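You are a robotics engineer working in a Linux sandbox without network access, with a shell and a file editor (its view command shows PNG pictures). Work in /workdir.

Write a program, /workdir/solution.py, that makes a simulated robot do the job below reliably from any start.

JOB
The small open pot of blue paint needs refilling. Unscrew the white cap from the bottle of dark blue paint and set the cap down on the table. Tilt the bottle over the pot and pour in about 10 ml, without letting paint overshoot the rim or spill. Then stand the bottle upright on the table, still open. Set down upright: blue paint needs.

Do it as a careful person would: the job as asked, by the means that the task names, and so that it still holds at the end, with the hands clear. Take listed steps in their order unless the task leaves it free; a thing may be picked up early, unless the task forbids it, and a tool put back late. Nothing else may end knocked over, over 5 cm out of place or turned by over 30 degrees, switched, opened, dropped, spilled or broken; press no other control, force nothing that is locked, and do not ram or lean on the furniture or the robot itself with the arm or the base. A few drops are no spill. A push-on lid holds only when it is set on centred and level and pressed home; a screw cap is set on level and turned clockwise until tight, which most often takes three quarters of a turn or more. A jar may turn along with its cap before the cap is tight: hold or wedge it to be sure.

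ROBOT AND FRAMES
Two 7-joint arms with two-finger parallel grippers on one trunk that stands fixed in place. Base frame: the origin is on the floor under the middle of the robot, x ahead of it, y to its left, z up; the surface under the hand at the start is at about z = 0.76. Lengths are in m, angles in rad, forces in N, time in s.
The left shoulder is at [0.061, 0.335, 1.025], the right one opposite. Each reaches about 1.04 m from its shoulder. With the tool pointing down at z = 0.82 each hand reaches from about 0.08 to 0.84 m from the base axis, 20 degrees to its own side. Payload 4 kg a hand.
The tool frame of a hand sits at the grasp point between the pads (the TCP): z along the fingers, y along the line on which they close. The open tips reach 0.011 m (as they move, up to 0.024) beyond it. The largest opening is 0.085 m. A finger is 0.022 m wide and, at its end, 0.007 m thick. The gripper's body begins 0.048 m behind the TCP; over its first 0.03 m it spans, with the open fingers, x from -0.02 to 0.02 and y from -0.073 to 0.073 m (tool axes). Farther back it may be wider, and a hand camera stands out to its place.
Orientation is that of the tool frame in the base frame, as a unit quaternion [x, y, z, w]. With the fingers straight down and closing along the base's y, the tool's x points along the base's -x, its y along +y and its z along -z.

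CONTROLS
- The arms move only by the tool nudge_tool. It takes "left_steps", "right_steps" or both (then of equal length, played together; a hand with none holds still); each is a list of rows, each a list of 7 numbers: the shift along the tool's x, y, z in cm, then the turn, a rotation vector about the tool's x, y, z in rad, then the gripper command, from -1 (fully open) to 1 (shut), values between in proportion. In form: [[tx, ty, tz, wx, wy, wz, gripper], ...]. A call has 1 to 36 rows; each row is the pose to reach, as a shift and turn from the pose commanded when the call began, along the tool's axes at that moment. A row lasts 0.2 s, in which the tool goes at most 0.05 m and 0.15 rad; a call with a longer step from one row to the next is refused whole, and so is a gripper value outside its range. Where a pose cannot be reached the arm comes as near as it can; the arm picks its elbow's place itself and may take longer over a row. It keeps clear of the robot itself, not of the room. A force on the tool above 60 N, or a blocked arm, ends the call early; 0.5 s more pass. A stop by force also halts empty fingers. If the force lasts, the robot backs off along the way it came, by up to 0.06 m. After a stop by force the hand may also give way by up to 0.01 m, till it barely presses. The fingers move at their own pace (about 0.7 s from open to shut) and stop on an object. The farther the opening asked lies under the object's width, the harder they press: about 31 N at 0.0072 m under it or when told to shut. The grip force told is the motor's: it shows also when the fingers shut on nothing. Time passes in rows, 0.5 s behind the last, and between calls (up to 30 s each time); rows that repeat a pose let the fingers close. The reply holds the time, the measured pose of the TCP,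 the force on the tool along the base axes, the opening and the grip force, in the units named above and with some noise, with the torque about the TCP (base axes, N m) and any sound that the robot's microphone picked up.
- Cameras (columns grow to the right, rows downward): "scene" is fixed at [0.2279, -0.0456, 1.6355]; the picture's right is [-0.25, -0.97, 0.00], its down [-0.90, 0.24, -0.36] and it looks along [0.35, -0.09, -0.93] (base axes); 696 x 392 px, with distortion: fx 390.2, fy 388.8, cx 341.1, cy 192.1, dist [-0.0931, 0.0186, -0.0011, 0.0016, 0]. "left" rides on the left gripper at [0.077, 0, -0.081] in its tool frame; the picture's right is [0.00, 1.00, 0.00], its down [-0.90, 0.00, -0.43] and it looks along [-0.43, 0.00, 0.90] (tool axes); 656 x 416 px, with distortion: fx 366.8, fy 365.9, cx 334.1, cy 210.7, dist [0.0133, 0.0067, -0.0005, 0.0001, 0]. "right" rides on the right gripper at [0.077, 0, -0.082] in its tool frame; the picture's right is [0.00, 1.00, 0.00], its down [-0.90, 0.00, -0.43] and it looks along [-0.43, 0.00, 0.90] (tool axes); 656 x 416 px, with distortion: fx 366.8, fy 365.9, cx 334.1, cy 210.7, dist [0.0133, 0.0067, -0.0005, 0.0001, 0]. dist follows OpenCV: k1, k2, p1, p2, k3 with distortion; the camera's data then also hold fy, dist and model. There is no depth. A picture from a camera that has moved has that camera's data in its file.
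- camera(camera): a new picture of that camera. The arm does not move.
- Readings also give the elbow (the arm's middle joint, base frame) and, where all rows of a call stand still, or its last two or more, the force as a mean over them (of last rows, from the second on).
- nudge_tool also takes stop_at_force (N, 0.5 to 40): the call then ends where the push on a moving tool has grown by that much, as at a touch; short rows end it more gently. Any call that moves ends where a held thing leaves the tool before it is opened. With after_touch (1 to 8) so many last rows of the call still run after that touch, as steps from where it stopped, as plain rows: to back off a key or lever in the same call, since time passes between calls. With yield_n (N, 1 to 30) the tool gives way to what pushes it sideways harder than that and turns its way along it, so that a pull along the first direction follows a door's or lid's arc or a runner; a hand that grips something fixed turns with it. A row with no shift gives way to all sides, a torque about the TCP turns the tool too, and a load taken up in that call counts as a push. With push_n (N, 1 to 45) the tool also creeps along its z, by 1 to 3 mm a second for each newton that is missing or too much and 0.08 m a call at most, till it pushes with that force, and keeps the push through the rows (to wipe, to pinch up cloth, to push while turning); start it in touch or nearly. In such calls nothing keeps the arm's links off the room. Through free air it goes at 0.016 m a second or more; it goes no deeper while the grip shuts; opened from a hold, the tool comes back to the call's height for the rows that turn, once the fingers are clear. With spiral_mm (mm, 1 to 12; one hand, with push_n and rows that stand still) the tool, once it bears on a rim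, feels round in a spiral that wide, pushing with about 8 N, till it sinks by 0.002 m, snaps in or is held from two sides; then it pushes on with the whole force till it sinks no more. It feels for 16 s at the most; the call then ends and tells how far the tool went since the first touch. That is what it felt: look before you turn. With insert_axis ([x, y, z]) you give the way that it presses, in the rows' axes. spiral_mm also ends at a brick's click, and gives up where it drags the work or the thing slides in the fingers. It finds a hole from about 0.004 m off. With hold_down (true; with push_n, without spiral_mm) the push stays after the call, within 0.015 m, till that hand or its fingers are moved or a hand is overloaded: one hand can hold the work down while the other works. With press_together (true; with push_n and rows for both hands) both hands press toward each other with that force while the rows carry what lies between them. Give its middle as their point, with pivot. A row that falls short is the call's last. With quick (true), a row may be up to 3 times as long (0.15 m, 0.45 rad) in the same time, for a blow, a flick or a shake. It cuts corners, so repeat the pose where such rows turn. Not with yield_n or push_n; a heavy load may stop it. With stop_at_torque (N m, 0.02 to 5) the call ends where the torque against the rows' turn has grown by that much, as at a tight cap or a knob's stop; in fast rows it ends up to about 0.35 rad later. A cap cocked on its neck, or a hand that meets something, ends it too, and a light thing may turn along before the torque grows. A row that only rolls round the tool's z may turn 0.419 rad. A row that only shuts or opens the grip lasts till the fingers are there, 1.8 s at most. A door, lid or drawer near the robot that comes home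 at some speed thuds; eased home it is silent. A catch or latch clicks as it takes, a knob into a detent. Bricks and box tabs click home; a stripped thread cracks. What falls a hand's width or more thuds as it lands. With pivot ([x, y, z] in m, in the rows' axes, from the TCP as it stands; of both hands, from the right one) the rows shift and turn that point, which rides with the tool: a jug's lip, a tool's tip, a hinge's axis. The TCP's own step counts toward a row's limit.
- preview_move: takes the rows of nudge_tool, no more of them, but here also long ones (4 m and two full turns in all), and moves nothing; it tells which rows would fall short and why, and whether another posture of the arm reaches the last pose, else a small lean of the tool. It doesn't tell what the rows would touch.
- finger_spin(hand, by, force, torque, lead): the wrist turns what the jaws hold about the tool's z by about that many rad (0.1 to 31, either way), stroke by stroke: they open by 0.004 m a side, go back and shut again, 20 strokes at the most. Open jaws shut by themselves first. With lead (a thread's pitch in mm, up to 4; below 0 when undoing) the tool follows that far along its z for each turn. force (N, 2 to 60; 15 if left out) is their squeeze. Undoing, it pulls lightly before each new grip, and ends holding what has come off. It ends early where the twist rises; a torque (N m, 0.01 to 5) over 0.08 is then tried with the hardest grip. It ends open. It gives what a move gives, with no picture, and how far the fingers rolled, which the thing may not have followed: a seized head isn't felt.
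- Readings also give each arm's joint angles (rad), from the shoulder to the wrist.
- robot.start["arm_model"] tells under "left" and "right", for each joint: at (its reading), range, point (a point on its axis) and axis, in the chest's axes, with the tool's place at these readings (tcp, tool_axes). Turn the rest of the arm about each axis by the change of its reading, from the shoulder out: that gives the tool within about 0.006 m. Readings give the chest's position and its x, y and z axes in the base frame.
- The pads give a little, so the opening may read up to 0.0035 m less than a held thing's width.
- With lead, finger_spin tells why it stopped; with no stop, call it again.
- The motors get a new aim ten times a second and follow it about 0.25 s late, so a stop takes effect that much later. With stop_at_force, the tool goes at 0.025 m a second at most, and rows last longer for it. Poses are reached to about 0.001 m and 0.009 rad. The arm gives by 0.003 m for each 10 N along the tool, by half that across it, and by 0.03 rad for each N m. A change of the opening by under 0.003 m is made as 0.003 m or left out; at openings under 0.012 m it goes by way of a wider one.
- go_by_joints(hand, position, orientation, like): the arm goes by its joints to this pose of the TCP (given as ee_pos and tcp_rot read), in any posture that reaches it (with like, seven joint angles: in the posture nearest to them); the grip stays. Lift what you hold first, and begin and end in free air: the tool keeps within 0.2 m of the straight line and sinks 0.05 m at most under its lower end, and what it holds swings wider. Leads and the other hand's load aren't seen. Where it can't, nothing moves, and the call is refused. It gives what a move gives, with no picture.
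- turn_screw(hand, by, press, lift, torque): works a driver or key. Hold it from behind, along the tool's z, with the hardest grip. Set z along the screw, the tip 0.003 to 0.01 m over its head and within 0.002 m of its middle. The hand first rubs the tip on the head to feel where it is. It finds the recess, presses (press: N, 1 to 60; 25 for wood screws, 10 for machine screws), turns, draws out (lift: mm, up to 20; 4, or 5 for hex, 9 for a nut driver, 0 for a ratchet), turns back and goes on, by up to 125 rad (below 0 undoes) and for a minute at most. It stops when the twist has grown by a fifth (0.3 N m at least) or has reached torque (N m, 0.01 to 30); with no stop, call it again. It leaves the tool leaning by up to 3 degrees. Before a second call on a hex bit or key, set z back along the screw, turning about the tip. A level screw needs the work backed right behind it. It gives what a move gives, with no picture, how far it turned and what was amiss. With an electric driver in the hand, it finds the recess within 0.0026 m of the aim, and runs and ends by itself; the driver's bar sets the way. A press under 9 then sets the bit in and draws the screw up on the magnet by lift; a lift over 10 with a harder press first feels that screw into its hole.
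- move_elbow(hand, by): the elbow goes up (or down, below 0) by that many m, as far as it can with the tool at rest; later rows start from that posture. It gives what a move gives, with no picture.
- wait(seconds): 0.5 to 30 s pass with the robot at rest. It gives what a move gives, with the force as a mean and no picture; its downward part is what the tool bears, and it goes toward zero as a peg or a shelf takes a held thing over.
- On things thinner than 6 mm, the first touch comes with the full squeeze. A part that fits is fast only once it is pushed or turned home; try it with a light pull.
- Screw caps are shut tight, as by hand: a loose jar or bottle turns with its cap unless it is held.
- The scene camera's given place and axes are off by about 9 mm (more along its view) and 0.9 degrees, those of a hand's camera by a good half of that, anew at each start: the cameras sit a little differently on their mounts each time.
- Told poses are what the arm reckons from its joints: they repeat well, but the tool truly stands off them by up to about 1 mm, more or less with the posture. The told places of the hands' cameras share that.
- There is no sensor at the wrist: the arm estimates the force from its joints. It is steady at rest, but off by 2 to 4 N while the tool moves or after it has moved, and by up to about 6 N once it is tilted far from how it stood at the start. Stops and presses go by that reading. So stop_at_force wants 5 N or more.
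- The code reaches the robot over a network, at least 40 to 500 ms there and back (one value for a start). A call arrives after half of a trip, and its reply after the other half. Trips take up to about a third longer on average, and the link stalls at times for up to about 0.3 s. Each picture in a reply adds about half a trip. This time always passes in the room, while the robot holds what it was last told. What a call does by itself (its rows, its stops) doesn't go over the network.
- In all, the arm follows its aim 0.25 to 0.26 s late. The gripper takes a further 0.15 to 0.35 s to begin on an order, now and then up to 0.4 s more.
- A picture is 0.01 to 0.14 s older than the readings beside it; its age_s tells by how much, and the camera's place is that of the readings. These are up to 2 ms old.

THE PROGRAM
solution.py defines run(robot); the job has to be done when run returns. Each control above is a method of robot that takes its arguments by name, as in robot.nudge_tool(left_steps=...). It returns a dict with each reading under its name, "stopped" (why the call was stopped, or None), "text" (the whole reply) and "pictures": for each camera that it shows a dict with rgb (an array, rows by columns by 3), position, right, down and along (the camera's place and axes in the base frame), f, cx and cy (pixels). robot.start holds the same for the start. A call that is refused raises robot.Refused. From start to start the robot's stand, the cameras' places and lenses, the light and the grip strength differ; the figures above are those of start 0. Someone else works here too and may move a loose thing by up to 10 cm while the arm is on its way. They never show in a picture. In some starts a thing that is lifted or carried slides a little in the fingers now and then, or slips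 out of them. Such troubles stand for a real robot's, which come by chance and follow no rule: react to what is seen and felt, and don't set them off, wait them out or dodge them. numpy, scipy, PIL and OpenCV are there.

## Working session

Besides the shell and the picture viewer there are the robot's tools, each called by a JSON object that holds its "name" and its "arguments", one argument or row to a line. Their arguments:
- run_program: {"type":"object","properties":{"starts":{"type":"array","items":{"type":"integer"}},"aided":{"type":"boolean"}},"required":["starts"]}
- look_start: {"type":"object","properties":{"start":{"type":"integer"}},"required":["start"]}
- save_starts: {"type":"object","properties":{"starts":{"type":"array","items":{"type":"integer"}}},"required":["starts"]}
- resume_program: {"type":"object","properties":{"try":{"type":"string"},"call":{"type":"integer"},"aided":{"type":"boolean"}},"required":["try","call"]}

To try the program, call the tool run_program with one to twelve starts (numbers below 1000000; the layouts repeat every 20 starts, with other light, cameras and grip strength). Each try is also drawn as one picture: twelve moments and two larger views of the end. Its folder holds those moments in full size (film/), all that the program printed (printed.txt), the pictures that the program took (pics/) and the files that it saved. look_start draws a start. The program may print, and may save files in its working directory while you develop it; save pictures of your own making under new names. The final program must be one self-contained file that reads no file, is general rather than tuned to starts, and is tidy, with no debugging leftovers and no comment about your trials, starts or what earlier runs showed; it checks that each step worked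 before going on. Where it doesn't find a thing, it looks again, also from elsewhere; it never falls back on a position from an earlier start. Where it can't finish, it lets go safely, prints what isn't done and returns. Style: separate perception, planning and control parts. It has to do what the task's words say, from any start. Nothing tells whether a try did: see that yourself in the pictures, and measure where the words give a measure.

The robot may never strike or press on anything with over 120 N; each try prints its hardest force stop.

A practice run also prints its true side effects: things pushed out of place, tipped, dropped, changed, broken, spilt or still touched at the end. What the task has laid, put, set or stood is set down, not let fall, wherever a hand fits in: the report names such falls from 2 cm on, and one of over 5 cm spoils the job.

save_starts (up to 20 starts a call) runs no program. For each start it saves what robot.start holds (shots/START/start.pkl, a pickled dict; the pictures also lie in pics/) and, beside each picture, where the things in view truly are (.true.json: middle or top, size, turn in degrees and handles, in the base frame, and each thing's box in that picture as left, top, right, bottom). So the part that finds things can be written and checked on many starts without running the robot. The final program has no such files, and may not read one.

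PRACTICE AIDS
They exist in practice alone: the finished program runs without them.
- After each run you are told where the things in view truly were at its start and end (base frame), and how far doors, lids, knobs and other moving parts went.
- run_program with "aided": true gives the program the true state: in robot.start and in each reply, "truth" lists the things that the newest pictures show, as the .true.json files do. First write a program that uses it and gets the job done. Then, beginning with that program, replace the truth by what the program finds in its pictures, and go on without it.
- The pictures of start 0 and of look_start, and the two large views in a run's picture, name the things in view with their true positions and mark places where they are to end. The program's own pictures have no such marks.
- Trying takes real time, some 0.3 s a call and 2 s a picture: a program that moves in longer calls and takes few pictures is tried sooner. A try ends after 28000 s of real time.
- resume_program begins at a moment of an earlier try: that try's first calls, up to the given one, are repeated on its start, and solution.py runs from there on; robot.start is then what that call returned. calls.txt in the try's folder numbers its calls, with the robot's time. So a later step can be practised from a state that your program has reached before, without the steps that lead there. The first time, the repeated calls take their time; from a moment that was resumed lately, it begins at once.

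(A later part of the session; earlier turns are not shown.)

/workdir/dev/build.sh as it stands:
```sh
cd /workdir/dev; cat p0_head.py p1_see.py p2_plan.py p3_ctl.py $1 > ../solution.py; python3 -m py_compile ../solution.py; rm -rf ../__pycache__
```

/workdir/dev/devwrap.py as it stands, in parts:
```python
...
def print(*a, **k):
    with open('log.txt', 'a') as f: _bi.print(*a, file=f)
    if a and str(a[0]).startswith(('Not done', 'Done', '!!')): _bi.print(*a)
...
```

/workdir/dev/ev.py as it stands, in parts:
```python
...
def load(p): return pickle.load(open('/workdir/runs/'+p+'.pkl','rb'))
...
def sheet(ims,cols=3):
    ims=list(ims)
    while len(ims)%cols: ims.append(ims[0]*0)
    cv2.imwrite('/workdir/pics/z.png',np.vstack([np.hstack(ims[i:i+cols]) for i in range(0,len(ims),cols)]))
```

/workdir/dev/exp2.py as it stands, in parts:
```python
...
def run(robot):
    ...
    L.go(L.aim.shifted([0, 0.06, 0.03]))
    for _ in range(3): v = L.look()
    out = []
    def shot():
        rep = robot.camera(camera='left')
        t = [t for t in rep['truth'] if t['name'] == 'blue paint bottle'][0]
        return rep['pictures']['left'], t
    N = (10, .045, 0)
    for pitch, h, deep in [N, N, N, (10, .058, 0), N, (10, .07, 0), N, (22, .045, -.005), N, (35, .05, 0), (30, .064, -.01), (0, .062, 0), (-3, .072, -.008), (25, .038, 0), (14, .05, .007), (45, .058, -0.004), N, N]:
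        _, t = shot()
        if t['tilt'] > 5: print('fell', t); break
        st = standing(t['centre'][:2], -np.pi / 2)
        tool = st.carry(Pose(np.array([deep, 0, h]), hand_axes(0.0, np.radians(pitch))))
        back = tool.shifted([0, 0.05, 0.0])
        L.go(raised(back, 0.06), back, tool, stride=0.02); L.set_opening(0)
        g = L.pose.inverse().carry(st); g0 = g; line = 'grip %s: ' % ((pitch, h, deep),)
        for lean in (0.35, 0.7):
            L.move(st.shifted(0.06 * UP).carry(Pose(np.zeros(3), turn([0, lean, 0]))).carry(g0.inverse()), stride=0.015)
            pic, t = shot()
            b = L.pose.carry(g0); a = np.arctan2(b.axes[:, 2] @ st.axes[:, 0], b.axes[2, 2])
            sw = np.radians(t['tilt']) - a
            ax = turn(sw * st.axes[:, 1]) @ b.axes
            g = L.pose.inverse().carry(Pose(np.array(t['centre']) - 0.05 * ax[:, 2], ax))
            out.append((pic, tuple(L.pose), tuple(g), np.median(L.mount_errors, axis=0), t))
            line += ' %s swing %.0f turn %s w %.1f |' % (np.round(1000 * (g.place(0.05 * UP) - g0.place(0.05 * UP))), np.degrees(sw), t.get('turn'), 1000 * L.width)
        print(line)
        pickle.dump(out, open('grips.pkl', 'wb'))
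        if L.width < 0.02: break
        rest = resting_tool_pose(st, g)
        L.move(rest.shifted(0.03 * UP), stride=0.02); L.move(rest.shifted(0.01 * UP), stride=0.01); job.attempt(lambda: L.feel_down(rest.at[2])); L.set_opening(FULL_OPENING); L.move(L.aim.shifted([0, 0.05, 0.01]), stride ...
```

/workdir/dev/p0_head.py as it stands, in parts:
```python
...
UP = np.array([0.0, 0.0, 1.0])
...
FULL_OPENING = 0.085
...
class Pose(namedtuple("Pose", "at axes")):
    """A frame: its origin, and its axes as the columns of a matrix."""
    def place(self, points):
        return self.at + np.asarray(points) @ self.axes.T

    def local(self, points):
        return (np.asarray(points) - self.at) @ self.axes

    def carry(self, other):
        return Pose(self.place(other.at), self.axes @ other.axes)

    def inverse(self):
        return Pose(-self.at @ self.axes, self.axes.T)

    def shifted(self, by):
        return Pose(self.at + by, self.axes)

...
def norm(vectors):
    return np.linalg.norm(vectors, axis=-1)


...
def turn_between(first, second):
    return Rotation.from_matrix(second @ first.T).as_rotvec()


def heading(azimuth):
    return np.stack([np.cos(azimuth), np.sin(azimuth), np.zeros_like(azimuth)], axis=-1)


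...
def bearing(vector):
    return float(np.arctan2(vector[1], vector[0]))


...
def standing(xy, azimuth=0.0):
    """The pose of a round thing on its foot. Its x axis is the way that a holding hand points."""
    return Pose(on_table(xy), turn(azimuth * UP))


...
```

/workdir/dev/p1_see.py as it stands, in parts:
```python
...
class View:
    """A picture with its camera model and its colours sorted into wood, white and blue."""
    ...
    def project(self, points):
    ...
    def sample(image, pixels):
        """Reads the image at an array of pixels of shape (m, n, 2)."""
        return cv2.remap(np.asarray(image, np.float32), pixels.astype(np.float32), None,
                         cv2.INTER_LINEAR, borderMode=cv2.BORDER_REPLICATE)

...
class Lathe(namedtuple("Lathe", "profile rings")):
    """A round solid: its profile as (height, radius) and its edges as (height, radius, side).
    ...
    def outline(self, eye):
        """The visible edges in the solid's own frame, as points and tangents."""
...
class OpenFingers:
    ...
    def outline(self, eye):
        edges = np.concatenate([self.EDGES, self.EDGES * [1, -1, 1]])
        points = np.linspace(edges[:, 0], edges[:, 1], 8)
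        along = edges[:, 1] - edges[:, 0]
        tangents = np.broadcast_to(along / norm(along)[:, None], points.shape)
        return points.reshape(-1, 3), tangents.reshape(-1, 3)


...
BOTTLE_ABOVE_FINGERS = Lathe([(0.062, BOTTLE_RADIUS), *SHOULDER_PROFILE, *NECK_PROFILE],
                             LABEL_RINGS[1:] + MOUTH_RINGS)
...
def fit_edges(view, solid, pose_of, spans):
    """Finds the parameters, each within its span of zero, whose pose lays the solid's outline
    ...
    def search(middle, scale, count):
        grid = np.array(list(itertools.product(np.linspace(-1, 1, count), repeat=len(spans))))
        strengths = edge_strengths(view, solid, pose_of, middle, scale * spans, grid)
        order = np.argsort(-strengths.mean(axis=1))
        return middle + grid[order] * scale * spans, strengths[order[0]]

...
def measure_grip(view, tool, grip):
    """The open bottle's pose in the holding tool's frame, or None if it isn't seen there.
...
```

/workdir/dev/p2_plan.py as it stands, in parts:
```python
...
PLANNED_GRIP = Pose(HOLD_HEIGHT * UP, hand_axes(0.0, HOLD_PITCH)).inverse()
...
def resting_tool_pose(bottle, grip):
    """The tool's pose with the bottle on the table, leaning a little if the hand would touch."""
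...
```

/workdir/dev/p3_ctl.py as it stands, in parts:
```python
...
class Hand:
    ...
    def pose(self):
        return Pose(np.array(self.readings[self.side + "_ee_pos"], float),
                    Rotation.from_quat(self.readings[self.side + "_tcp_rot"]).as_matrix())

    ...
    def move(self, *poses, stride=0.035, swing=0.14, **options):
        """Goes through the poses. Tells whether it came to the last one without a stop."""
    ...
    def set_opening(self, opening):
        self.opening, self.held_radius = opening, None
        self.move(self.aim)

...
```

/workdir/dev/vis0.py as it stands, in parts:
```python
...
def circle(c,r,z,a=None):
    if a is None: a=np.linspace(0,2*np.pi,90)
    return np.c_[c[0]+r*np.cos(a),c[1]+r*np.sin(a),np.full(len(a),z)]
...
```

{"name": "resume_program", "arguments": {
  "try": "010_start20",
  "call": 26,
  "aided": true
}}

```text
start 20: the program ran to its end; ended at 154 s after 73 calls; force stops 0; side effects: none; picture: runs/015_start20/film.png
truly, at the start (base frame, m): blue paint bottle middle [0.49, 0.0, 0.81], turned -90.0 degrees; blue paint pot middle [0.49, -0.15, 0.774], turned -90.0 degrees; craft table top [0.72, -0.15, 0.76], turned -90.0 degrees; paint bottle cap middle [0.49, 0.0, 0.856], turned -90.0 degrees; small mixing cup middle [0.645, 0.195, 0.78], turned -90.0 degrees; turntable plate middle [0.68, -0.42, 0.788], turned to -0.0 degrees (shut 0.0, open 360.0); painting turntable middle [0.68, -0.42, 0.77], turned -90.0 degrees; bare oval cement stone middle [0.65, 0.31, 0.769], turned -102.0 degrees; pink pot lid middle [0.75, 0.185, 0.784], turned -90.0 degrees; paint bottle cap middle [0.815, 0.075, 0.856], turned -78.0 degrees; pink paint pot middle [0.75, 0.185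, 0.773], turned -90.0 degrees; cotton swab middle [0.741, -0.335, 0.762], turned -100.0 degrees; wooden stirring stick middle [0.703, 0.27, 0.761], turned -94.0 degrees; slate blue oval stone middle [0.728, -0.17, 0.77], turned -87.0 degrees; cotton swab middle [0.763, -0.335, 0.762], turned -93.0 degrees; white paint bottle middle [0.815, 0.075, 0.81], turned -78.0 degrees
truly, at the end (base frame, m): blue paint bottle middle [0.487, -0.03, 0.81], turned -76.0 degrees; blue paint pot middle [0.49, -0.15, 0.774], turned -90.0 degrees; craft table top [0.72, -0.15, 0.76], turned -90.0 degrees; paint bottle cap middle [0.396, -0.09, 0.767], turned -90.0 degrees; paper towel middle [0.738, -0.138, 0.76], its own corners [[0.607, 0.01, 0.76], [0.589, -0.269, 0.76], [0.869, -0.287, 0.76], [0.887, -0.007, 0.76]], 100% lying open; slate blue oval stone middle [0.728, -0.17, 0.77], turned -87.0 degrees; paint palette middle [0.768, -0.078, 0.767], turned -96.0 degrees; small mixing cup middle [0.645, 0.195, 0.78], turned -90.0 degrees; paint bottle cap middle [0.815, 0.075, 0.856], turned -78.0 degrees; white paint bottle middle [0.815, 0.075, 0.81], turned -78.0 degrees; pink pot lid middle [0.75, 0.185, 0.784], turned -90.0 degrees; pink paint pot middle [0.75, 0.185, 0.773], turned -90.0 degrees; turntable plate middle [0.68, -0.42, 0.788], turned to -0.0 degrees (shut 0.0, open 360.0); pink and white dotting tool middle [0.803, -0.206, 0.766], turned 4.0 degrees; painting turntable middle [0.68, -0.42, 0.77], turned -90.0 degrees; wooden stirring stick middle [0.703, 0.27, 0.761], turned -94.0 degrees
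truly, parts that move: turntable plate turns from 0 (shut) to 360 (open) degrees: -0 at the start, -0 to -0 on the way, -0 at the end
grip (10, 0.045, 0):  [-4.  1.  2.] swing -3 turn None w 34.0 | [-4.  0.  1.] swing -3 turn None w 34.0 |
grip (10, 0.045, 0):  [-0.  0.  0.] swing -0 turn None w 33.7 | [-0. -0. -0.] swing -0 turn None w 33.7 |
grip (10, 0.045, 0):  [0. 0. 1.] swing -0 turn None w 34.0 | [1. 0. 0.] swing -0 turn None w 34.0 |
grip (10, 0.058, 0):  [1. 0. 0.] swing -0 turn None w 34.0 | [0. 1. 0.] swing -0 turn None w 34.0 |
grip (10, 0.045, 0):  [1. 0. 1.] swing -0 turn None w 34.0 | [ 0. -0. -0.] swing -0 turn None w 34.0 |
grip (10, 0.07, 0):  [-32.  -2.  11.] swing -11 turn None w 16.7 | [-33.   2.  36.] swing -40 turn None w 0.0 |
```

```bash
cd /workdir/runs; cat ../dev/inhand.py; python3 ../dev/inhand.py 008_start5 009_start11 009_start14 009_start17 010_start20 010_start23 011_start5 011_start8 2>&1 | cut -c1-400 | head -60
```

```text
# true bottle centre in the left tool frame, and cap in the right one, along a run
import sys,glob
exec(open('/workdir/dev/ev.py').read())
for d in sys.argv[1:]:
    print('==',d); last=None
    for f in sorted(glob.glob('/workdir/runs/'+d+'/c*.pkl')):
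        pic,rd=pickle.load(open(f,'rb'))
        if rd['left_width']>0.05: continue
        t=tool(rd,'left')
        for b in rd.get('truth',[]):
            if b['name']=='blue paint bottle':
                c=1000*t.local(b['centre']); up=t.axes@(np.array([np.cos(.1745),0,-np.sin(.1745)]))
                e=b.get('tilt',0)-np.degrees(np.arccos(up[2]))
                if last is None or abs(c-last[0]).max()>1.6 or abs(e-last[1])>2: print(f[-8:-4],c,'tilt',b.get('tilt'),'err %.1f'%e,'yaw',b['yaw'],'w',rd['left_width']); last=c,e
== 008_start5
c012 [10.3 -0.2 -0.4] tilt 0 err -0.1 yaw -91.0 w 0.0341
c028 [7.8 0.6 0.2] tilt 49 err 0.4 yaw -107.0 w 0.0341
c097 [ 7.2 -0.1 -1.5] tilt 0 err -0.2 yaw -95.0 w 0.0336
== 009_start11
c012 [10.6 -0.2  0.9] tilt 0 err -0.1 yaw -90.0 w 0.0341
c079 [11.9 -0.   0.8] tilt 94 err 2.5 yaw -33.0 w 0.0341
== 009_start14
c012 [9.7 0.1 0.4] tilt 0 err -0.2 yaw -90.0 w 0.034
c083 [11.5 -0.4  0.3] tilt 98 err -0.2 yaw -19.0 w 0.034
c130 [ 9.  -0.5 -0.5] tilt 0 err -0.3 yaw -84.0 w 0.0336
== 009_start17
c012 [10.3  0.5  0.5] tilt 0 err -0.2 yaw -90.0 w 0.034
c056 [11.2 -1.3 -0.2] tilt 76 err -0.3 yaw -79.0 w 0.034
c059 [11.5  1.1  0.1] tilt 78 err -0.4 yaw -75.0 w 0.034
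c068 [11.  -1.4  0. ] tilt 85 err -0.8 yaw -56.0 w 0.034
== 010_start20
c013 [4.8 0.2 0.7] tilt 0 err -0.2 yaw -90.0 w 0.034
== 010_start23
c013 [ 5.4 -0.6  1.1] tilt 0 err -0.2 yaw -90.0 w 0.034
== 011_start5
c027 [5.2 0.1 0.6] tilt 0 err -0.1 yaw -91.0 w 0.0341
== 011_start8
c013 [ 5.2 -0.   0.8] tilt 0 err -0.0 yaw -90.0 w 0.0339
```

```bash
cd /workdir/dev; cp ../runs/015_start20/grips.pkl grips_a.pkl; python3 - <<'E'
s=open('exp2.py').read()
s=s.replace("[N, N, N, (10, .058, 0), N, (10, .07, 0), N, (22, .045, -.005), N, (35, .05, 0), (30, .064, -.01), (0, .062, 0), (-3, .072, -.008), (25, .038, 0), (14, .05, .007), (45, .058, -0.004), N, N]",
"[(10, .07, 0), (22, .045, -.005), (35, .05, 0), (30, .064, -.01), (0, .062, 0), (-3, .072, -.008), (25, .038, 0), (14, .05, .007), (45, .058, -0.004), (20, .075, 0.003)] + [N] * 24")
s=s.replace("        for lean in (0.35, 0.7):","""        if (pitch, h, deep) != N:
            pic, t = shot(); out.append((pic, tuple(L.pose), tuple(L.pose.inverse().carry(standing(t['centre'][:2], -np.pi / 2))), np.median(L.mount_errors, axis=0), t))
            L.set_opening(FULL_OPENING); L.move(L.aim.shifted([0, 0.05, 0.01]), stride=0.02); continue
        for lean in (0.35, 0.7):""")
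s=s.replace("        if L.width < 0.02: break\n","        if L.width < 0.02:\n            L.set_opening(FULL_OPENING); L.move(L.aim.shifted([0, 0.08, 0.03])); continue\n")
s=s.replace("rest = resting_tool_pose(st, g)","rest = resting_tool_pose(standing((0.49, 0), -np.pi / 2), g)").replace("t.get('turn')","t.get('yaw')")
open('exp2.py','w').write(s)
E
sh build.sh exp2.py
```

```text
(no output)
```

{"name": "resume_program", "arguments": {
  "try": "010_start20",
  "call": 26,
  "aided": true
}}

```text
start 20: the program ran to its end; ended at 492 s after 354 calls; force stops 0; side effects: none; picture: runs/016_start20/film.png
truly, at the start (base frame, m): blue paint bottle middle [0.49, 0.0, 0.81], turned -90.0 degrees; blue paint pot middle [0.49, -0.15, 0.774], turned -90.0 degrees; craft table top [0.72, -0.15, 0.76], turned -90.0 degrees; paint bottle cap middle [0.49, 0.0, 0.856], turned -90.0 degrees; small mixing cup middle [0.645, 0.195, 0.78], turned -90.0 degrees; turntable plate middle [0.68, -0.42, 0.788], turned to -0.0 degrees (shut 0.0, open 360.0); painting turntable middle [0.68, -0.42, 0.77], turned -90.0 degrees; bare oval cement stone middle [0.65, 0.31, 0.769], turned -102.0 degrees; pink pot lid middle [0.75, 0.185, 0.784], turned -90.0 degrees; paint bottle cap middle [0.815, 0.075, 0.856], turned -78.0 degrees; pink paint pot middle [0.75, 0.185, 0.773], turned -90.0 degrees; cotton swab middle [0.741, -0.335, 0.762], turned -100.0 degrees; wooden stirring stick middle [0.703, 0.27, 0.761], turned -94.0 degrees; slate blue oval stone middle [0.728, -0.17, 0.77], turned -87.0 degrees; cotton swab middle [0.763, -0.335, 0.762], turned -93.0 degrees; white paint bottle middle [0.815, 0.075, 0.81], turned -78.0 degrees
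truly, at the end (base frame, m): blue paint bottle middle [0.491, 0.0, 0.81], turned -104.0 degrees; blue paint pot middle [0.49, -0.15, 0.774], turned -90.0 degrees; craft table top [0.72, -0.15, 0.76], turned -90.0 degrees; paint bottle cap middle [0.396, -0.09, 0.767], turned -90.0 degrees; small mixing cup middle [0.645, 0.195, 0.78], turned -90.0 degrees; pink pot lid middle [0.75, 0.185, 0.784], turned -90.0 degrees; pink paint pot middle [0.75, 0.185, 0.773], turned -90.0 degrees; paint palette middle [0.768, -0.078, 0.767], turned -96.0 degrees; bare oval cement stone middle [0.65, 0.31, 0.769], turned -102.0 degrees; wooden stirring stick middle [0.703, 0.27, 0.761], turned -94.0 degrees; paper towel middle [0.738, -0.138, 0.76], its own corners [[0.607, 0.01, 0.76], [0.589, -0.269, 0.76], [0.869, -0.287, 0.76], [0.887, -0.007, 0.76]], 100% lying open; white paint bottle middle [0.815, 0.075, 0.81], turned -78.0 degrees; slate blue oval stone middle [0.728, -0.17, 0.77], turned -87.0 degrees; paint bottle cap middle [0.815, 0.075, 0.856], turned -78.0 degrees; teal pot lid middle [0.765, 0.26, 0.784], turned -90.0 degrees; teal paint pot middle [0.765, 0.26, 0.773], turned -90.0 degrees
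truly, parts that move: turntable plate turns from 0 (shut) to 360 (open) degrees: -0 at the start, -0 to -0 on the way, -0 at the end
 0):  [ 1. -0.  0.] swing -0 turn -95.0 w 33.7 | [-0. -0.  1.] swing -0 turn -96.0 w 33.7 |
grip (10, 0.045, 0):  [-9.  1.  4.] swing -6 turn -99.0 w 33.7 | [-8.  0.  5.] swing -6 turn -101.0 w 33.7 |
grip (10, 0.045, 0):  [-0. -0. -1.] swing -0 turn -99.0 w 33.7 | [-0.  0. -1.] swing -0 turn -101.0 w 33.7 |
grip (10, 0.045, 0):  [ 0. -1. -0.] swing -0 turn -100.0 w 33.3 | [ 1.  0. -0.] swing -0 turn -102.0 w 33.3 |
grip (10, 0.045, 0):  [-13.   0.   4.] swing -9 turn -105.0 w 32.6 | [-13.   0.   4.] swing -9 turn -107.0 w 32.6 |
grip (10, 0.045, 0):  [-0.  0. -0.] swing -0 turn -106.0 w 32.6 | [-0. -0. -0.] swing -0 turn -110.0 w 32.6 |
grip (10, 0.045, 0):  [1. 0. 0.] swing -1 turn -106.0 w 32.6 | [ 0.  0. -0.] swing -0 turn -110.0 w 32.6 |
grip (10, 0.045, 0):  [0. 0. 1.] swing 0 turn -106.0 w 32.6 | [1. 0. 1.] swing 0 turn -110.0 w 32.6 |
grip (10, 0.045, 0):  [-17.  -1.   3.] swing -17 turn -105.0 w 32.6 | [-16.  -1.   3.] swing -17 turn -106.0 w 32.6 |
grip (10, 0.045, 0):  [ 0.  0. -0.] swing -0 turn -106.0 w 32.6 | [1. 0. 0.] swing -0 turn -110.0 w 32.6 |
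grip (10, 0.045, 0):  [1. 0. 1.] swing -0 turn -107.0 w 32.6 | [0. 1. 0.] swing -0 turn -110.0 w 32.6 |
grip (10, 0.045, 0):  [-0.  0. -0.] swing 0 turn -106.0 w 32.6 | [1. 0. 0.] swing -0 turn -110.0 w 32.6 |
grip (10, 0.045, 0):  [1. 0. 1.] swing -0 turn -106.0 w 32.6 | [1. 1. 1.] swing 0 turn -110.0 w 32.6 |
grip (10, 0.045, 0):  [-3. -0. -3.] swing -3 turn -106.0 w 32.6 | [-3. -0. -2.] swing -3 turn -109.0 w 32.6 |
grip (10, 0.045, 0):  [0. 1. 0.] swing -1 turn -106.0 w 32.6 | [-0.  0. -0.] swing -0 turn -110.0 w 32.6 |
grip (10, 0.045, 0):  [-18.   0.   3.] swing -15 turn -104.0 w 32.6 | [-17.   0.   3.] swing -15 turn -106.0 w 32.6 |
grip (10, 0.045, 0):  [0. 0. 0.] swing -0 turn -106.0 w 32.6 | [ 0. -0. -0.] swing -0 turn -110.0 w 32.6 |
grip (10, 0.045, 0):  [ 1. -0.  0.] swing -0 turn -106.0 w 32.6 | [ 1. -0. -0.] swing -0 turn -109.0 w 32.6 |
grip (10, 0.045, 0):  [-0.  1. -0.] swing -0 turn -107.0 w 32.6 | [-0.  2.  0.] swing -0 turn -111.0 w 32.6 |
grip (10, 0.045, 0):  [ 0.  1. -0.] swing -0 turn -107.0 w 32.6 | [-1.  0. -2.] swing -3 turn -109.0 w 32.6 |
grip (10, 0.045, 0):  [-0. -0. -0.] swing -0 turn -106.0 w 32.6 | [0. 0. 1.] swing -0 turn -110.0 w 32.6 |
grip (10, 0.045, 0):  [-12.   0.   1.] swing -18 turn -105.0 w 32.6 | [-13.   0.  -0.] swing -22 turn -105.0 w 32.6 |
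grip (10, 0.045, 0):  [-1.  0. -1.] swing -2 turn -105.0 w 32.6 | [-1.  1. -2.] swing -2 turn -108.0 w 32.6 |
```

```bash
cd /workdir/dev; cp ../runs/016_start20/grips.pkl grips_b.pkl; cat > t20.py <<'E'
import pickle,sys,time
exec(open('/workdir/dev/p0_head.py').read()+open('/workdir/dev/p1_see.py').read()+open('/workdir/dev/p2_plan.py').read())
np.set_printoptions(precision=1,suppress=True,linewidth=200)
def data():
    out=[]
    for f in ('grips_a.pkl','grips_b.pkl','grips_c.pkl','grips_d.pkl'):
        try: out+=[(f[6],)+x for x in pickle.load(open('/workdir/dev/'+f,'rb'))]
        except FileNotFoundError: pass
    for i,(f,pic,tool,g,me,t) in enumerate(out):
        yield f+str(i),View(pic,me),Pose(*tool),Pose(*g)
def swing(a,b): return np.degrees(turn_between(a.axes,b.axes)[1])
if __name__=='__main__':
  rows=[]
  for i,v,tool,g in data():
    t=time.process_time(); m=measure_grip(v,tool,PLANNED_GRIP); t=time.process_time()-t
    d=1000*(g.place(.05*UP)-PLANNED_GRIP.place(.05*UP)); big=norm(d)>2.5
    if m is None: print(i,d,round(swing(PLANNED_GRIP,g)),'NONE',round(t,2)); continue
    e=1000*(m.place(.1*UP)-g.place(.1*UP))
    if big or norm(e)>3 or abs(swing(g,m))>3: print(i,d,round(swing(PLANNED_GRIP,g)),'mouth err',e,'swing err %.1f'%swing(g,m),'t',round(t,2))
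E
python3 t20.py
```

```text
a0 [-3.4  0.4  2.1] 3 mouth err [ 1.7 -0.4  1.1] swing err -3.2 t 0.26
a1 [-3.7  0.1  1.5] 3 mouth err [ 2.2 -0.3  1.4] swing err -3.2 t 0.26
a6 [-11.7  -0.3   2.2] 0 mouth err [0.9 0.7 0.4] swing err -0.8 t 0.79
a7 [-12.2   0.1   2.3] 0 mouth err [ 2.5  0.5 -1. ] swing err 0.3 t 0.85
a10 [-56.6  -2.2  14.9] 12 NONE 0.8
a11 [-57.5   2.4  40.5] 40 NONE 0.79
b12 [-24.1  -0.2   4.7] 0 mouth err [ 4.5 -0.4 -5.8] swing err -1.8 t 0.78
b13 [ 2.1 -0.3  3.6] 12 mouth err [0.8 0.2 6.4] swing err -12.0 t 0.12
b14 [-4.9 -0.   0.6] 25 mouth err [0.  0.1 5.6] swing err -8.6 t 0.69
b15 [-12.1   0.   16.1] 20 mouth err [ 2.8 -0.1 -1.8] swing err 0.2 t 0.8
b16 [-16.4  -0.2   1.2] -10 mouth err [0.7 0.2 0.6] swing err -0.9 t 0.84
b17 [-26.9   0.4   7.6] -13 mouth err [  7.3  -0.2 -11.8] swing err -6.0 t 0.77
b18 [ 5.5 -0.2 -4.2] 15 mouth err [ 0.5  0.3 10. ] swing err -13.0 t 0.51
b19 [-6.8  0.1 -6. ] 4 mouth err [ 1.5 -0.2  3.4] swing err -5.4 t 0.49
b20 [-7.7 -0.2  9.6] 35 mouth err [2.9 0.5 1.9] swing err -35.0 t 0.75
b21 [-28.9  -0.4   6.9] 10 NONE 0.83
b22 [-3.8 -0.4  2.3] 3 mouth err [1.  0.6 1.7] swing err -3.2 t 0.28
b23 [-3.1  0.4  2.1] 3 mouth err [ 1.6 -0.2  1.6] swing err -2.8 t 0.28
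b26 [-8.5  0.7  4.9] 6 mouth err [ 4.  -1.2 -4.9] swing err -5.1 t 0.54
b27 [-7.6  0.6  5.7] 6 mouth err [ 2.6 -0.8 -2.3] swing err 1.3 t 0.77
b32 [-12.9   0.2   4. ] 9 mouth err [ 1.6 -0.9 -0. ] swing err -0.7 t 0.81
b33 [-12.6   0.2   4.1] 9 mouth err [ 2.4 -0.4 -2. ] swing err 0.7 t 0.73
b40 [-16.8  -0.3   3.6] 17 mouth err [ 4.1  0.4 -3.4] swing err 1.3 t 0.74
b41 [-16.2  -0.2   3.4] 17 mouth err [ 3.6  0.1 -2.3] swing err 4.4 t 0.8
b50 [-2.5  0.2 -2.9] 3 mouth err [-0.3 -0.6  3.2] swing err -3.3 t 0.27
b51 [-3.2  0.2 -2.2] 3 mouth err [ 0.3 -0.2  2.7] swing err -3.3 t 0.25
b54 [-17.7   0.    3. ] 15 mouth err [ 3.1 -0.9 -1.6] swing err 0.4 t 0.85
b55 [-17.1   0.2   3.4] 15 mouth err [ 0.8 -0.3  0.8] swing err 5.9 t 0.84
b63 [-1.   0.5 -0.8] 3 mouth err [ 1.5 -0.4  3.4] swing err -3.0 t 0.12
b66 [-11.4   0.3   1.1] 18 mouth err [ 3.4  0.  -2.6] swing err 1.5 t 0.71
b67 [-12.7   0.1  -0.7] 22 mouth err [ 2.9  0.3 -1.2] swing err 0.8 t 0.61
b69 [-0.5  1.1 -1.8] 2 mouth err [ 0.7 -1.1  3.2] swing err -1.6 t 0.13
```

```bash
cd /workdir/dev; cat > t21.py <<'E'
import sys
names=sys.argv[1].split(',')
src=open('/workdir/dev/t20.py').read().split("if __name__")[0]; exec(src)
ims=[]
for i,v,tool,g in data():
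    if i not in names: continue
    im=np.clip(np.exp(v.log)-6,0,255).astype(np.uint8)[:,:,::-1]
    im=(255*(im/255.)**0.6).astype(np.uint8)
    S=2; im=cv2.resize(im,None,fx=S,fy=S,interpolation=cv2.INTER_CUBIC)
    m=measure_grip(v,tool,PLANNED_GRIP)
    for pose,col in ((m,(0,0,255)),):
        if pose is None: continue
        P=tool.carry(pose); pts,_=BOTTLE_ABOVE_FINGERS.outline(P.local(v.camera.at))
        for p in v.project(P.place(pts)): cv2.circle(im,tuple(int(x) for x in p*S+S/2),1,col,-1)
    im=im[60*S:,220*S:440*S].copy(); cv2.putText(im,i,(4,16),0,0.55,(0,255,255),1); ims.append(im)
cv2.imwrite('/workdir/pics/z.png',np.hstack(ims))
E
python3 t21.py b13,b18,b20,b55
```

```text
(no output)
```

View /workdir/pics/z.png

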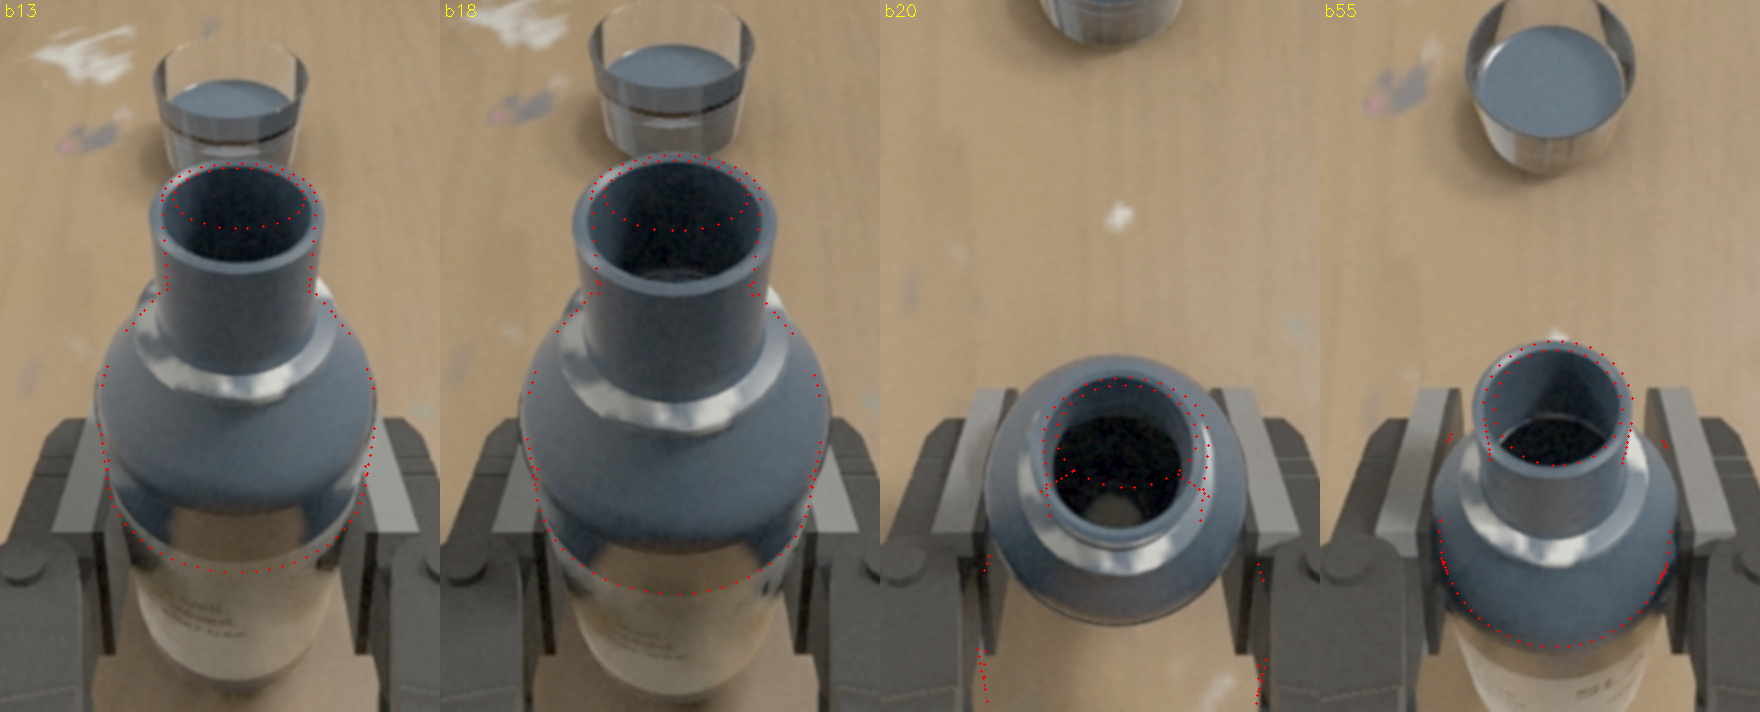

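```bash
cd /workdir/dev; cat > t22.py <<'E'
import sys
names=sys.argv[1].split(',')
src=open('/workdir/dev/t20.py').read().split("if __name__")[0]; exec(src)
ims=[]
rings=eval(sys.argv[2])
for i,v,tool,g in data():
    if i not in names: continue
    im=np.clip(np.exp(v.log)-6,0,255).astype(np.uint8)[:,:,::-1]
    im=(255*(im/255.)**0.6).astype(np.uint8)
    S=2; im=cv2.resize(im,None,fx=S,fy=S,interpolation=cv2.INTER_CUBIC)
    P=tool.carry(g)
    M=Lathe([(0.09,0.008),(0.1,0.008)],[(.1,.008,-1),(.1,.0068,0)])
    s=fit_edges(v,M,lambda p:P.shifted(tool.axes@p),[.003,.003,.003]); print(i,1000*tool.inverse().carry(s.pose).at-1000*g.at,s.merit); P=s.pose
    for h,r in rings:
        pts=r/1000*heading(np.linspace(0,2*np.pi,40))+h/1000*UP
        for p in v.project(P.place(pts)): cv2.circle(im,tuple(int(x) for x in p*S+S/2),1,(0,0,255),-1)
    im=im[60*S:,220*S:440*S].copy(); cv2.putText(im,i,(4,16),0,0.55,(0,255,255),1); ims.append(im)
cv2.imwrite('/workdir/pics/z.png',np.hstack(ims))
E
python3 t22.py b24,b18,b20,b16 "[(100,8),(100,6.8),(85,8.5),(82,11.5),(72,17),(60,17.4)]"
```

```text
b16 [ 1.5  0.2 -1. ] 1.0
b18 [ 2.3  0.  -2.4] 1.0
b20 [0.3 0.2 1.6] 0.9636363636363636
b24 [ 1.6 -0.6 -3. ] 1.0
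```

View /workdir/pics/z.png

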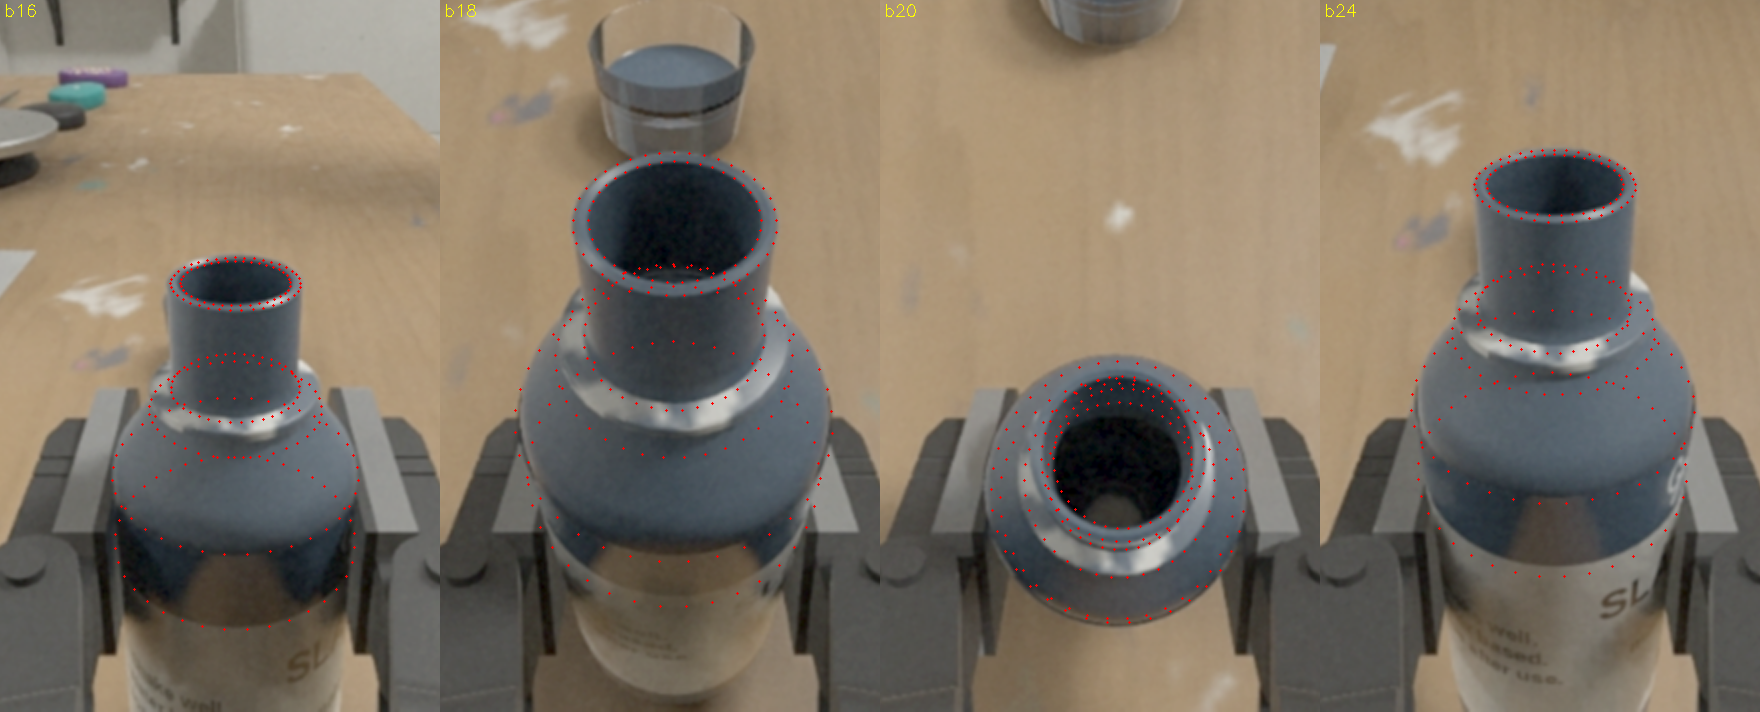

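```bash
cd /workdir/dev; cat > t23.py <<'E'
src=open('/workdir/dev/t20.py').read().split("if __name__")[0]; exec(src)
D=[(i,v,tool,g) for i,v,tool,g in data() if i in 'a2 a6 a7 b12 b13 b14 b15 b16 b17 b18 b19 b21 b24 b25 b32 b40 b54 b66 b26'.split()]
def score(v,P,h,r,side,reach=1.0):
    eye=P.local(v.camera.at); a=bearing(eye)+(np.linspace(-1.2,1.2,40) if side==1 else np.pi+np.linspace(-1.4,1.4,40) if side==-1 else np.linspace(0,6.28,60))
    px=v.project(P.place(r*heading(a)+h*UP)); t=v.project(P.place(r*heading(a+.01)+h*UP))-px
    n=t[:,::-1]*[1,-1]/norm(t)[:,None]
    c=v.sample(v.log,(px+reach*n)[None])-v.sample(v.log,(px-reach*n)[None]); s=norm(c)[0]
    return np.mean(s/(s+.4))
R=dict(outer=[100,8.2,-1],inner=[100,7.0,0],neckb=[86,8.2,1],collar=[84,10.5,1],shoulder=[72,17.0,1],label=[60,17.4,1])
from scipy.optimize import minimize
off={i:np.array([1.,0,0]) for i,*_ in D}
def pose(i,tool,g,o): return tool.carry(g.shifted(o/1000))
for it in range(4):
    for i,v,tool,g in D:
        f=lambda o:-sum(score(v,pose(i,tool,g,o),h/1e3,r/1e3,s) for k,(h,r,s) in R.items() if it>0 or k in('outer','inner','label'))+0.004*o[2]**2
        off[i]=min((minimize(f,off[i]+d,method='Nelder-Mead',options=dict(initial_simplex=off[i]+d+np.vstack([np.zeros(3),.6*np.eye(3)]),maxfev=80)) for d in (0,np.array([.8,0,0]),np.array([-.8,0,0]))),key=lambda r:r.fun).x
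    for k,(h,r,s) in R.items():
        best=max((np.mean([score(v,pose(i,tool,g,off[i]),(h+a)/1e3,(r+b)/1e3,s) for i,v,tool,g in D]),h+a,r+b) for a in ([0] if k in('outer','inner') else np.arange(-2,2.1,.5)/(1+it)) for b in np.arange(-.8,.81,.2)/(1+it))
        R[k][:2]=best[1:]; print(k,np.round(best,2),end='; ')
    print('\n',np.mean(list(off.values()),axis=0),np.std(list(off.values()),axis=0))
E
python3 t23.py
```

```text
outer [  0.6 100.    8.2]; inner [  0.7 100.    7. ]; neckb [ 0.6 85.5  8.8]; collar [ 0.6 85.  11.3]; shoulder [ 0.4 71.5 17.2]; label [ 0.6 60.  17.4]; 
 [ 1.8 -0.1 -0.5] [0.6 0.4 0.4]
outer [  0.5 100.    8.2]; inner [  0.8 100.    7. ]; neckb [ 0.7 85.8  8.9]; collar [ 0.6 85.  11.3]; shoulder [ 0.4 71.5 17.2]; label [ 0.6 60.  17.4]; 
 [ 2.  -0.2 -0.7] [0.4 0.5 0.3]
outer [  0.5 100.    8.2]; inner [  0.8 100.    7. ]; neckb [ 0.7 85.6  8.8]; collar [ 0.6 85.  11.3]; shoulder [ 0.4 71.7 17.3]; label [ 0.6 60.  17.4]; 
 [ 2.  -0.2 -0.7] [0.4 0.5 0.3]
outer [  0.5 100.    8.2]; inner [  0.8 100.    7. ]; neckb [ 0.7 85.6  8.8]; collar [ 0.6 85.  11.3]; shoulder [ 0.4 71.7 17.3]; label [ 0.6 60.  17.4]; 
 [ 2.  -0.2 -0.7] [0.4 0.5 0.3]
```

```bash
cd /workdir/dev; cat ev.py; cat > mk_d.py <<'E'
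# normal-run pictures of the held open bottle, with true grips (planned axes unless the tilt says otherwise)
import pickle,glob,re
exec(open('/workdir/dev/p0_head.py').read()+open('/workdir/dev/p1_see.py').read()+open('/workdir/dev/p2_plan.py').read())
out=[]
for d in sorted(glob.glob('/workdir/runs/01[01]_start*')):
    log=open(d+'/log.txt').read()
    if 'measure_grip' not in log: continue
    me=np.array([float(x) for x in re.search(r'mount_error \[(.*?)\]',log).group(1).split()])/1000
    ns=re.findall(r'#(\d+) cam left\n(?:\s+TRUE.*\n)*\s+measure_grip',log)
    if d.endswith('011_start0'): continue
    for n in [ns[0],ns[len(ns)//2],ns[-3],ns[-2],ns[-1]]:
        pic,rd=pickle.load(open(f'{d}/c{int(n):03d}.pkl','rb'))
        tool=Pose(np.array(rd['left_ee_pos']),Rotation.from_quat(rd['left_tcp_rot']).as_matrix())
        t=[t for t in rd['truth'] if t['name']=='blue paint bottle'][0]
        g=Pose(tool.local(t['centre'])-0.05*PLANNED_GRIP.axes[:,2],PLANNED_GRIP.axes)
        out.append((pic,tuple(tool),tuple(g),me,t))
pickle.dump(out,open('/workdir/dev/grips_c.pkl','wb')); print(len(out))
E
python3 mk_d.py; python3 t20.py | grep '^c'
```

```text
import pickle,json,time,glob,os,sys
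exec(open('/workdir/dev/p0_head.py').read()+open('/workdir/dev/p1_see.py').read())
np.set_printoptions(precision=1,suppress=True,linewidth=170)
def load(p): return pickle.load(open('/workdir/runs/'+p+'.pkl','rb'))
def tool(rd,h): return Pose(np.array(rd[h+'_ee_pos']),Rotation.from_quat(rd[h+'_tcp_rot']).as_matrix())
def start(i):
    s=pickle.load(open(f'/workdir/shots/{i}/start.pkl','rb')); T=json.load(open(f'/workdir/shots/{i}/pics/000_scene.true.json'))['things']
    g=lambda n:np.array([t for t in T if t['name']==n][0]['centre'][:2])
    return s,g('blue paint bottle'),g('blue paint pot')
def overlay(pic,view,solid,pose,size=None,sc=3,gain=1.3):
    P,_=solid.outline(pose.local(view.camera.at)); u=view.project(pose.place(P))
    m=(u.min(0)+u.max(0))/2; size=size or np.ptp(u,axis=0).max()*1.25
    k=420/size; M=np.array([[k,0,210-k*m[0]],[0,k,210-k*m[1]]])
    im=cv2.warpAffine(np.clip(pic['rgb'][:,:,::-1]*gain,0,255).astype(np.uint8),M,(420,420),flags=cv2.INTER_CUBIC)
    for q in u*k+M[:,2]: cv2.circle(im,(int(round(q[0])),int(round(q[1]))),1,(0,255,0),-1)
    return im
def sheet(ims,cols=3):
    ims=list(ims)
    while len(ims)%cols: ims.append(ims[0]*0)
    cv2.imwrite('/workdir/pics/z.png',np.vstack([np.hstack(ims[i:i+cols]) for i in range(0,len(ims),cols)]))
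70
c72 [-0.5 -0.   2.6] 0 mouth err [ 0.6 -0.7 -0.3] swing err -0.0 t 0.22
c90 [ 0.4 -0.7  2.6] 0 mouth err [-0.4  0.7 -2.6] swing err 0.0 t 0.09
c91 [0.5 0.1 3.1] 0 mouth err [ 0.  -0.1 -0.8] swing err 0.0 t 0.22
c94 [ 0.7 -0.5  2.6] 0 mouth err [-0.7  0.5 -2.6] swing err 0.0 t 0.1
c95 [-1.   0.5  2.9] 0 mouth err [-1.9 -0.2 -1. ] swing err -0.0 t 0.22
c96 [-0.6  0.8  3.6] 0 mouth err [ 0.6 -0.8 -3.6] swing err 0.0 t 0.1
c97 [-0.7  0.8  3.8] 0 mouth err [-1.3 -0.8 -2.6] swing err -0.0 t 0.21
c98 [0.3 0.5 3.5] 0 mouth err [-2.  -0.6 -2.5] swing err -0.0 t 0.2
c99 [0.3 0.8 2.3] 0 mouth err [-3.8 -0.5 -1. ] swing err 0.0 t 0.22
c110 [-29.8   0.8   7.9] 0 mouth err [ 13.8  -0.7 -25.8] swing err 19.9 t 0.62
c111 [-29.5   0.8   7.2] 0 mouth err [ 11.9  -1.2 -22.1] swing err 18.1 t 0.6
c112 [-28.8   1.1   7. ] 0 mouth err [ 14.   -0.3 -27.5] swing err 23.3 t 0.65
c113 [-28.3  -0.1   7.4] 0 mouth err [ 11.7  -1.1 -22. ] swing err 17.7 t 0.6
c114 [-30.4   1.3   7.4] 0 mouth err [ 10.6  -1.6 -17.3] swing err 14.4 t 0.64
c124 [-0.7  0.3  2.9] 0 mouth err [ 0.7 -0.3 -2.9] swing err 0.0 t 0.13
c126 [-1.3 -0.5  2.4] 0 mouth err [ 2.1  0.1 -0.4] swing err 0.0 t 0.22
c127 [-1.8  0.2  2.3] 0 mouth err [ 2.3 -0.3 -0.3] swing err -0.0 t 0.23
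c128 [-2.2 -0.3  4.1] 0 mouth err [ 2.1 -0.  -1. ] swing err -0.0 t 0.23
c129 [ 0.5 -2.8  0. ] 0 mouth err [-0.5  2.8 -0. ] swing err 0.0 t 0.12
c135 [-1.3  0.3  3. ] 0 mouth err [-1.4  0.  -0.8] swing err -0.0 t 0.23
c136 [0.1 0.6 3.6] 0 mouth err [-2.2 -0.4 -2.1] swing err -0.0 t 0.22
c137 [-0.7  0.4  4. ] 0 mouth err [-1.9 -0.2 -2.1] swing err -0.0 t 0.24
c138 [-0.4  0.5  3.7] 0 mouth err [-1.9 -0.3 -2.2] swing err 0.0 t 0.22
c139 [-0.1  0.4  2.8] 0 mouth err [-3.6  0.3 -1. ] swing err -0.0 t 0.22
```

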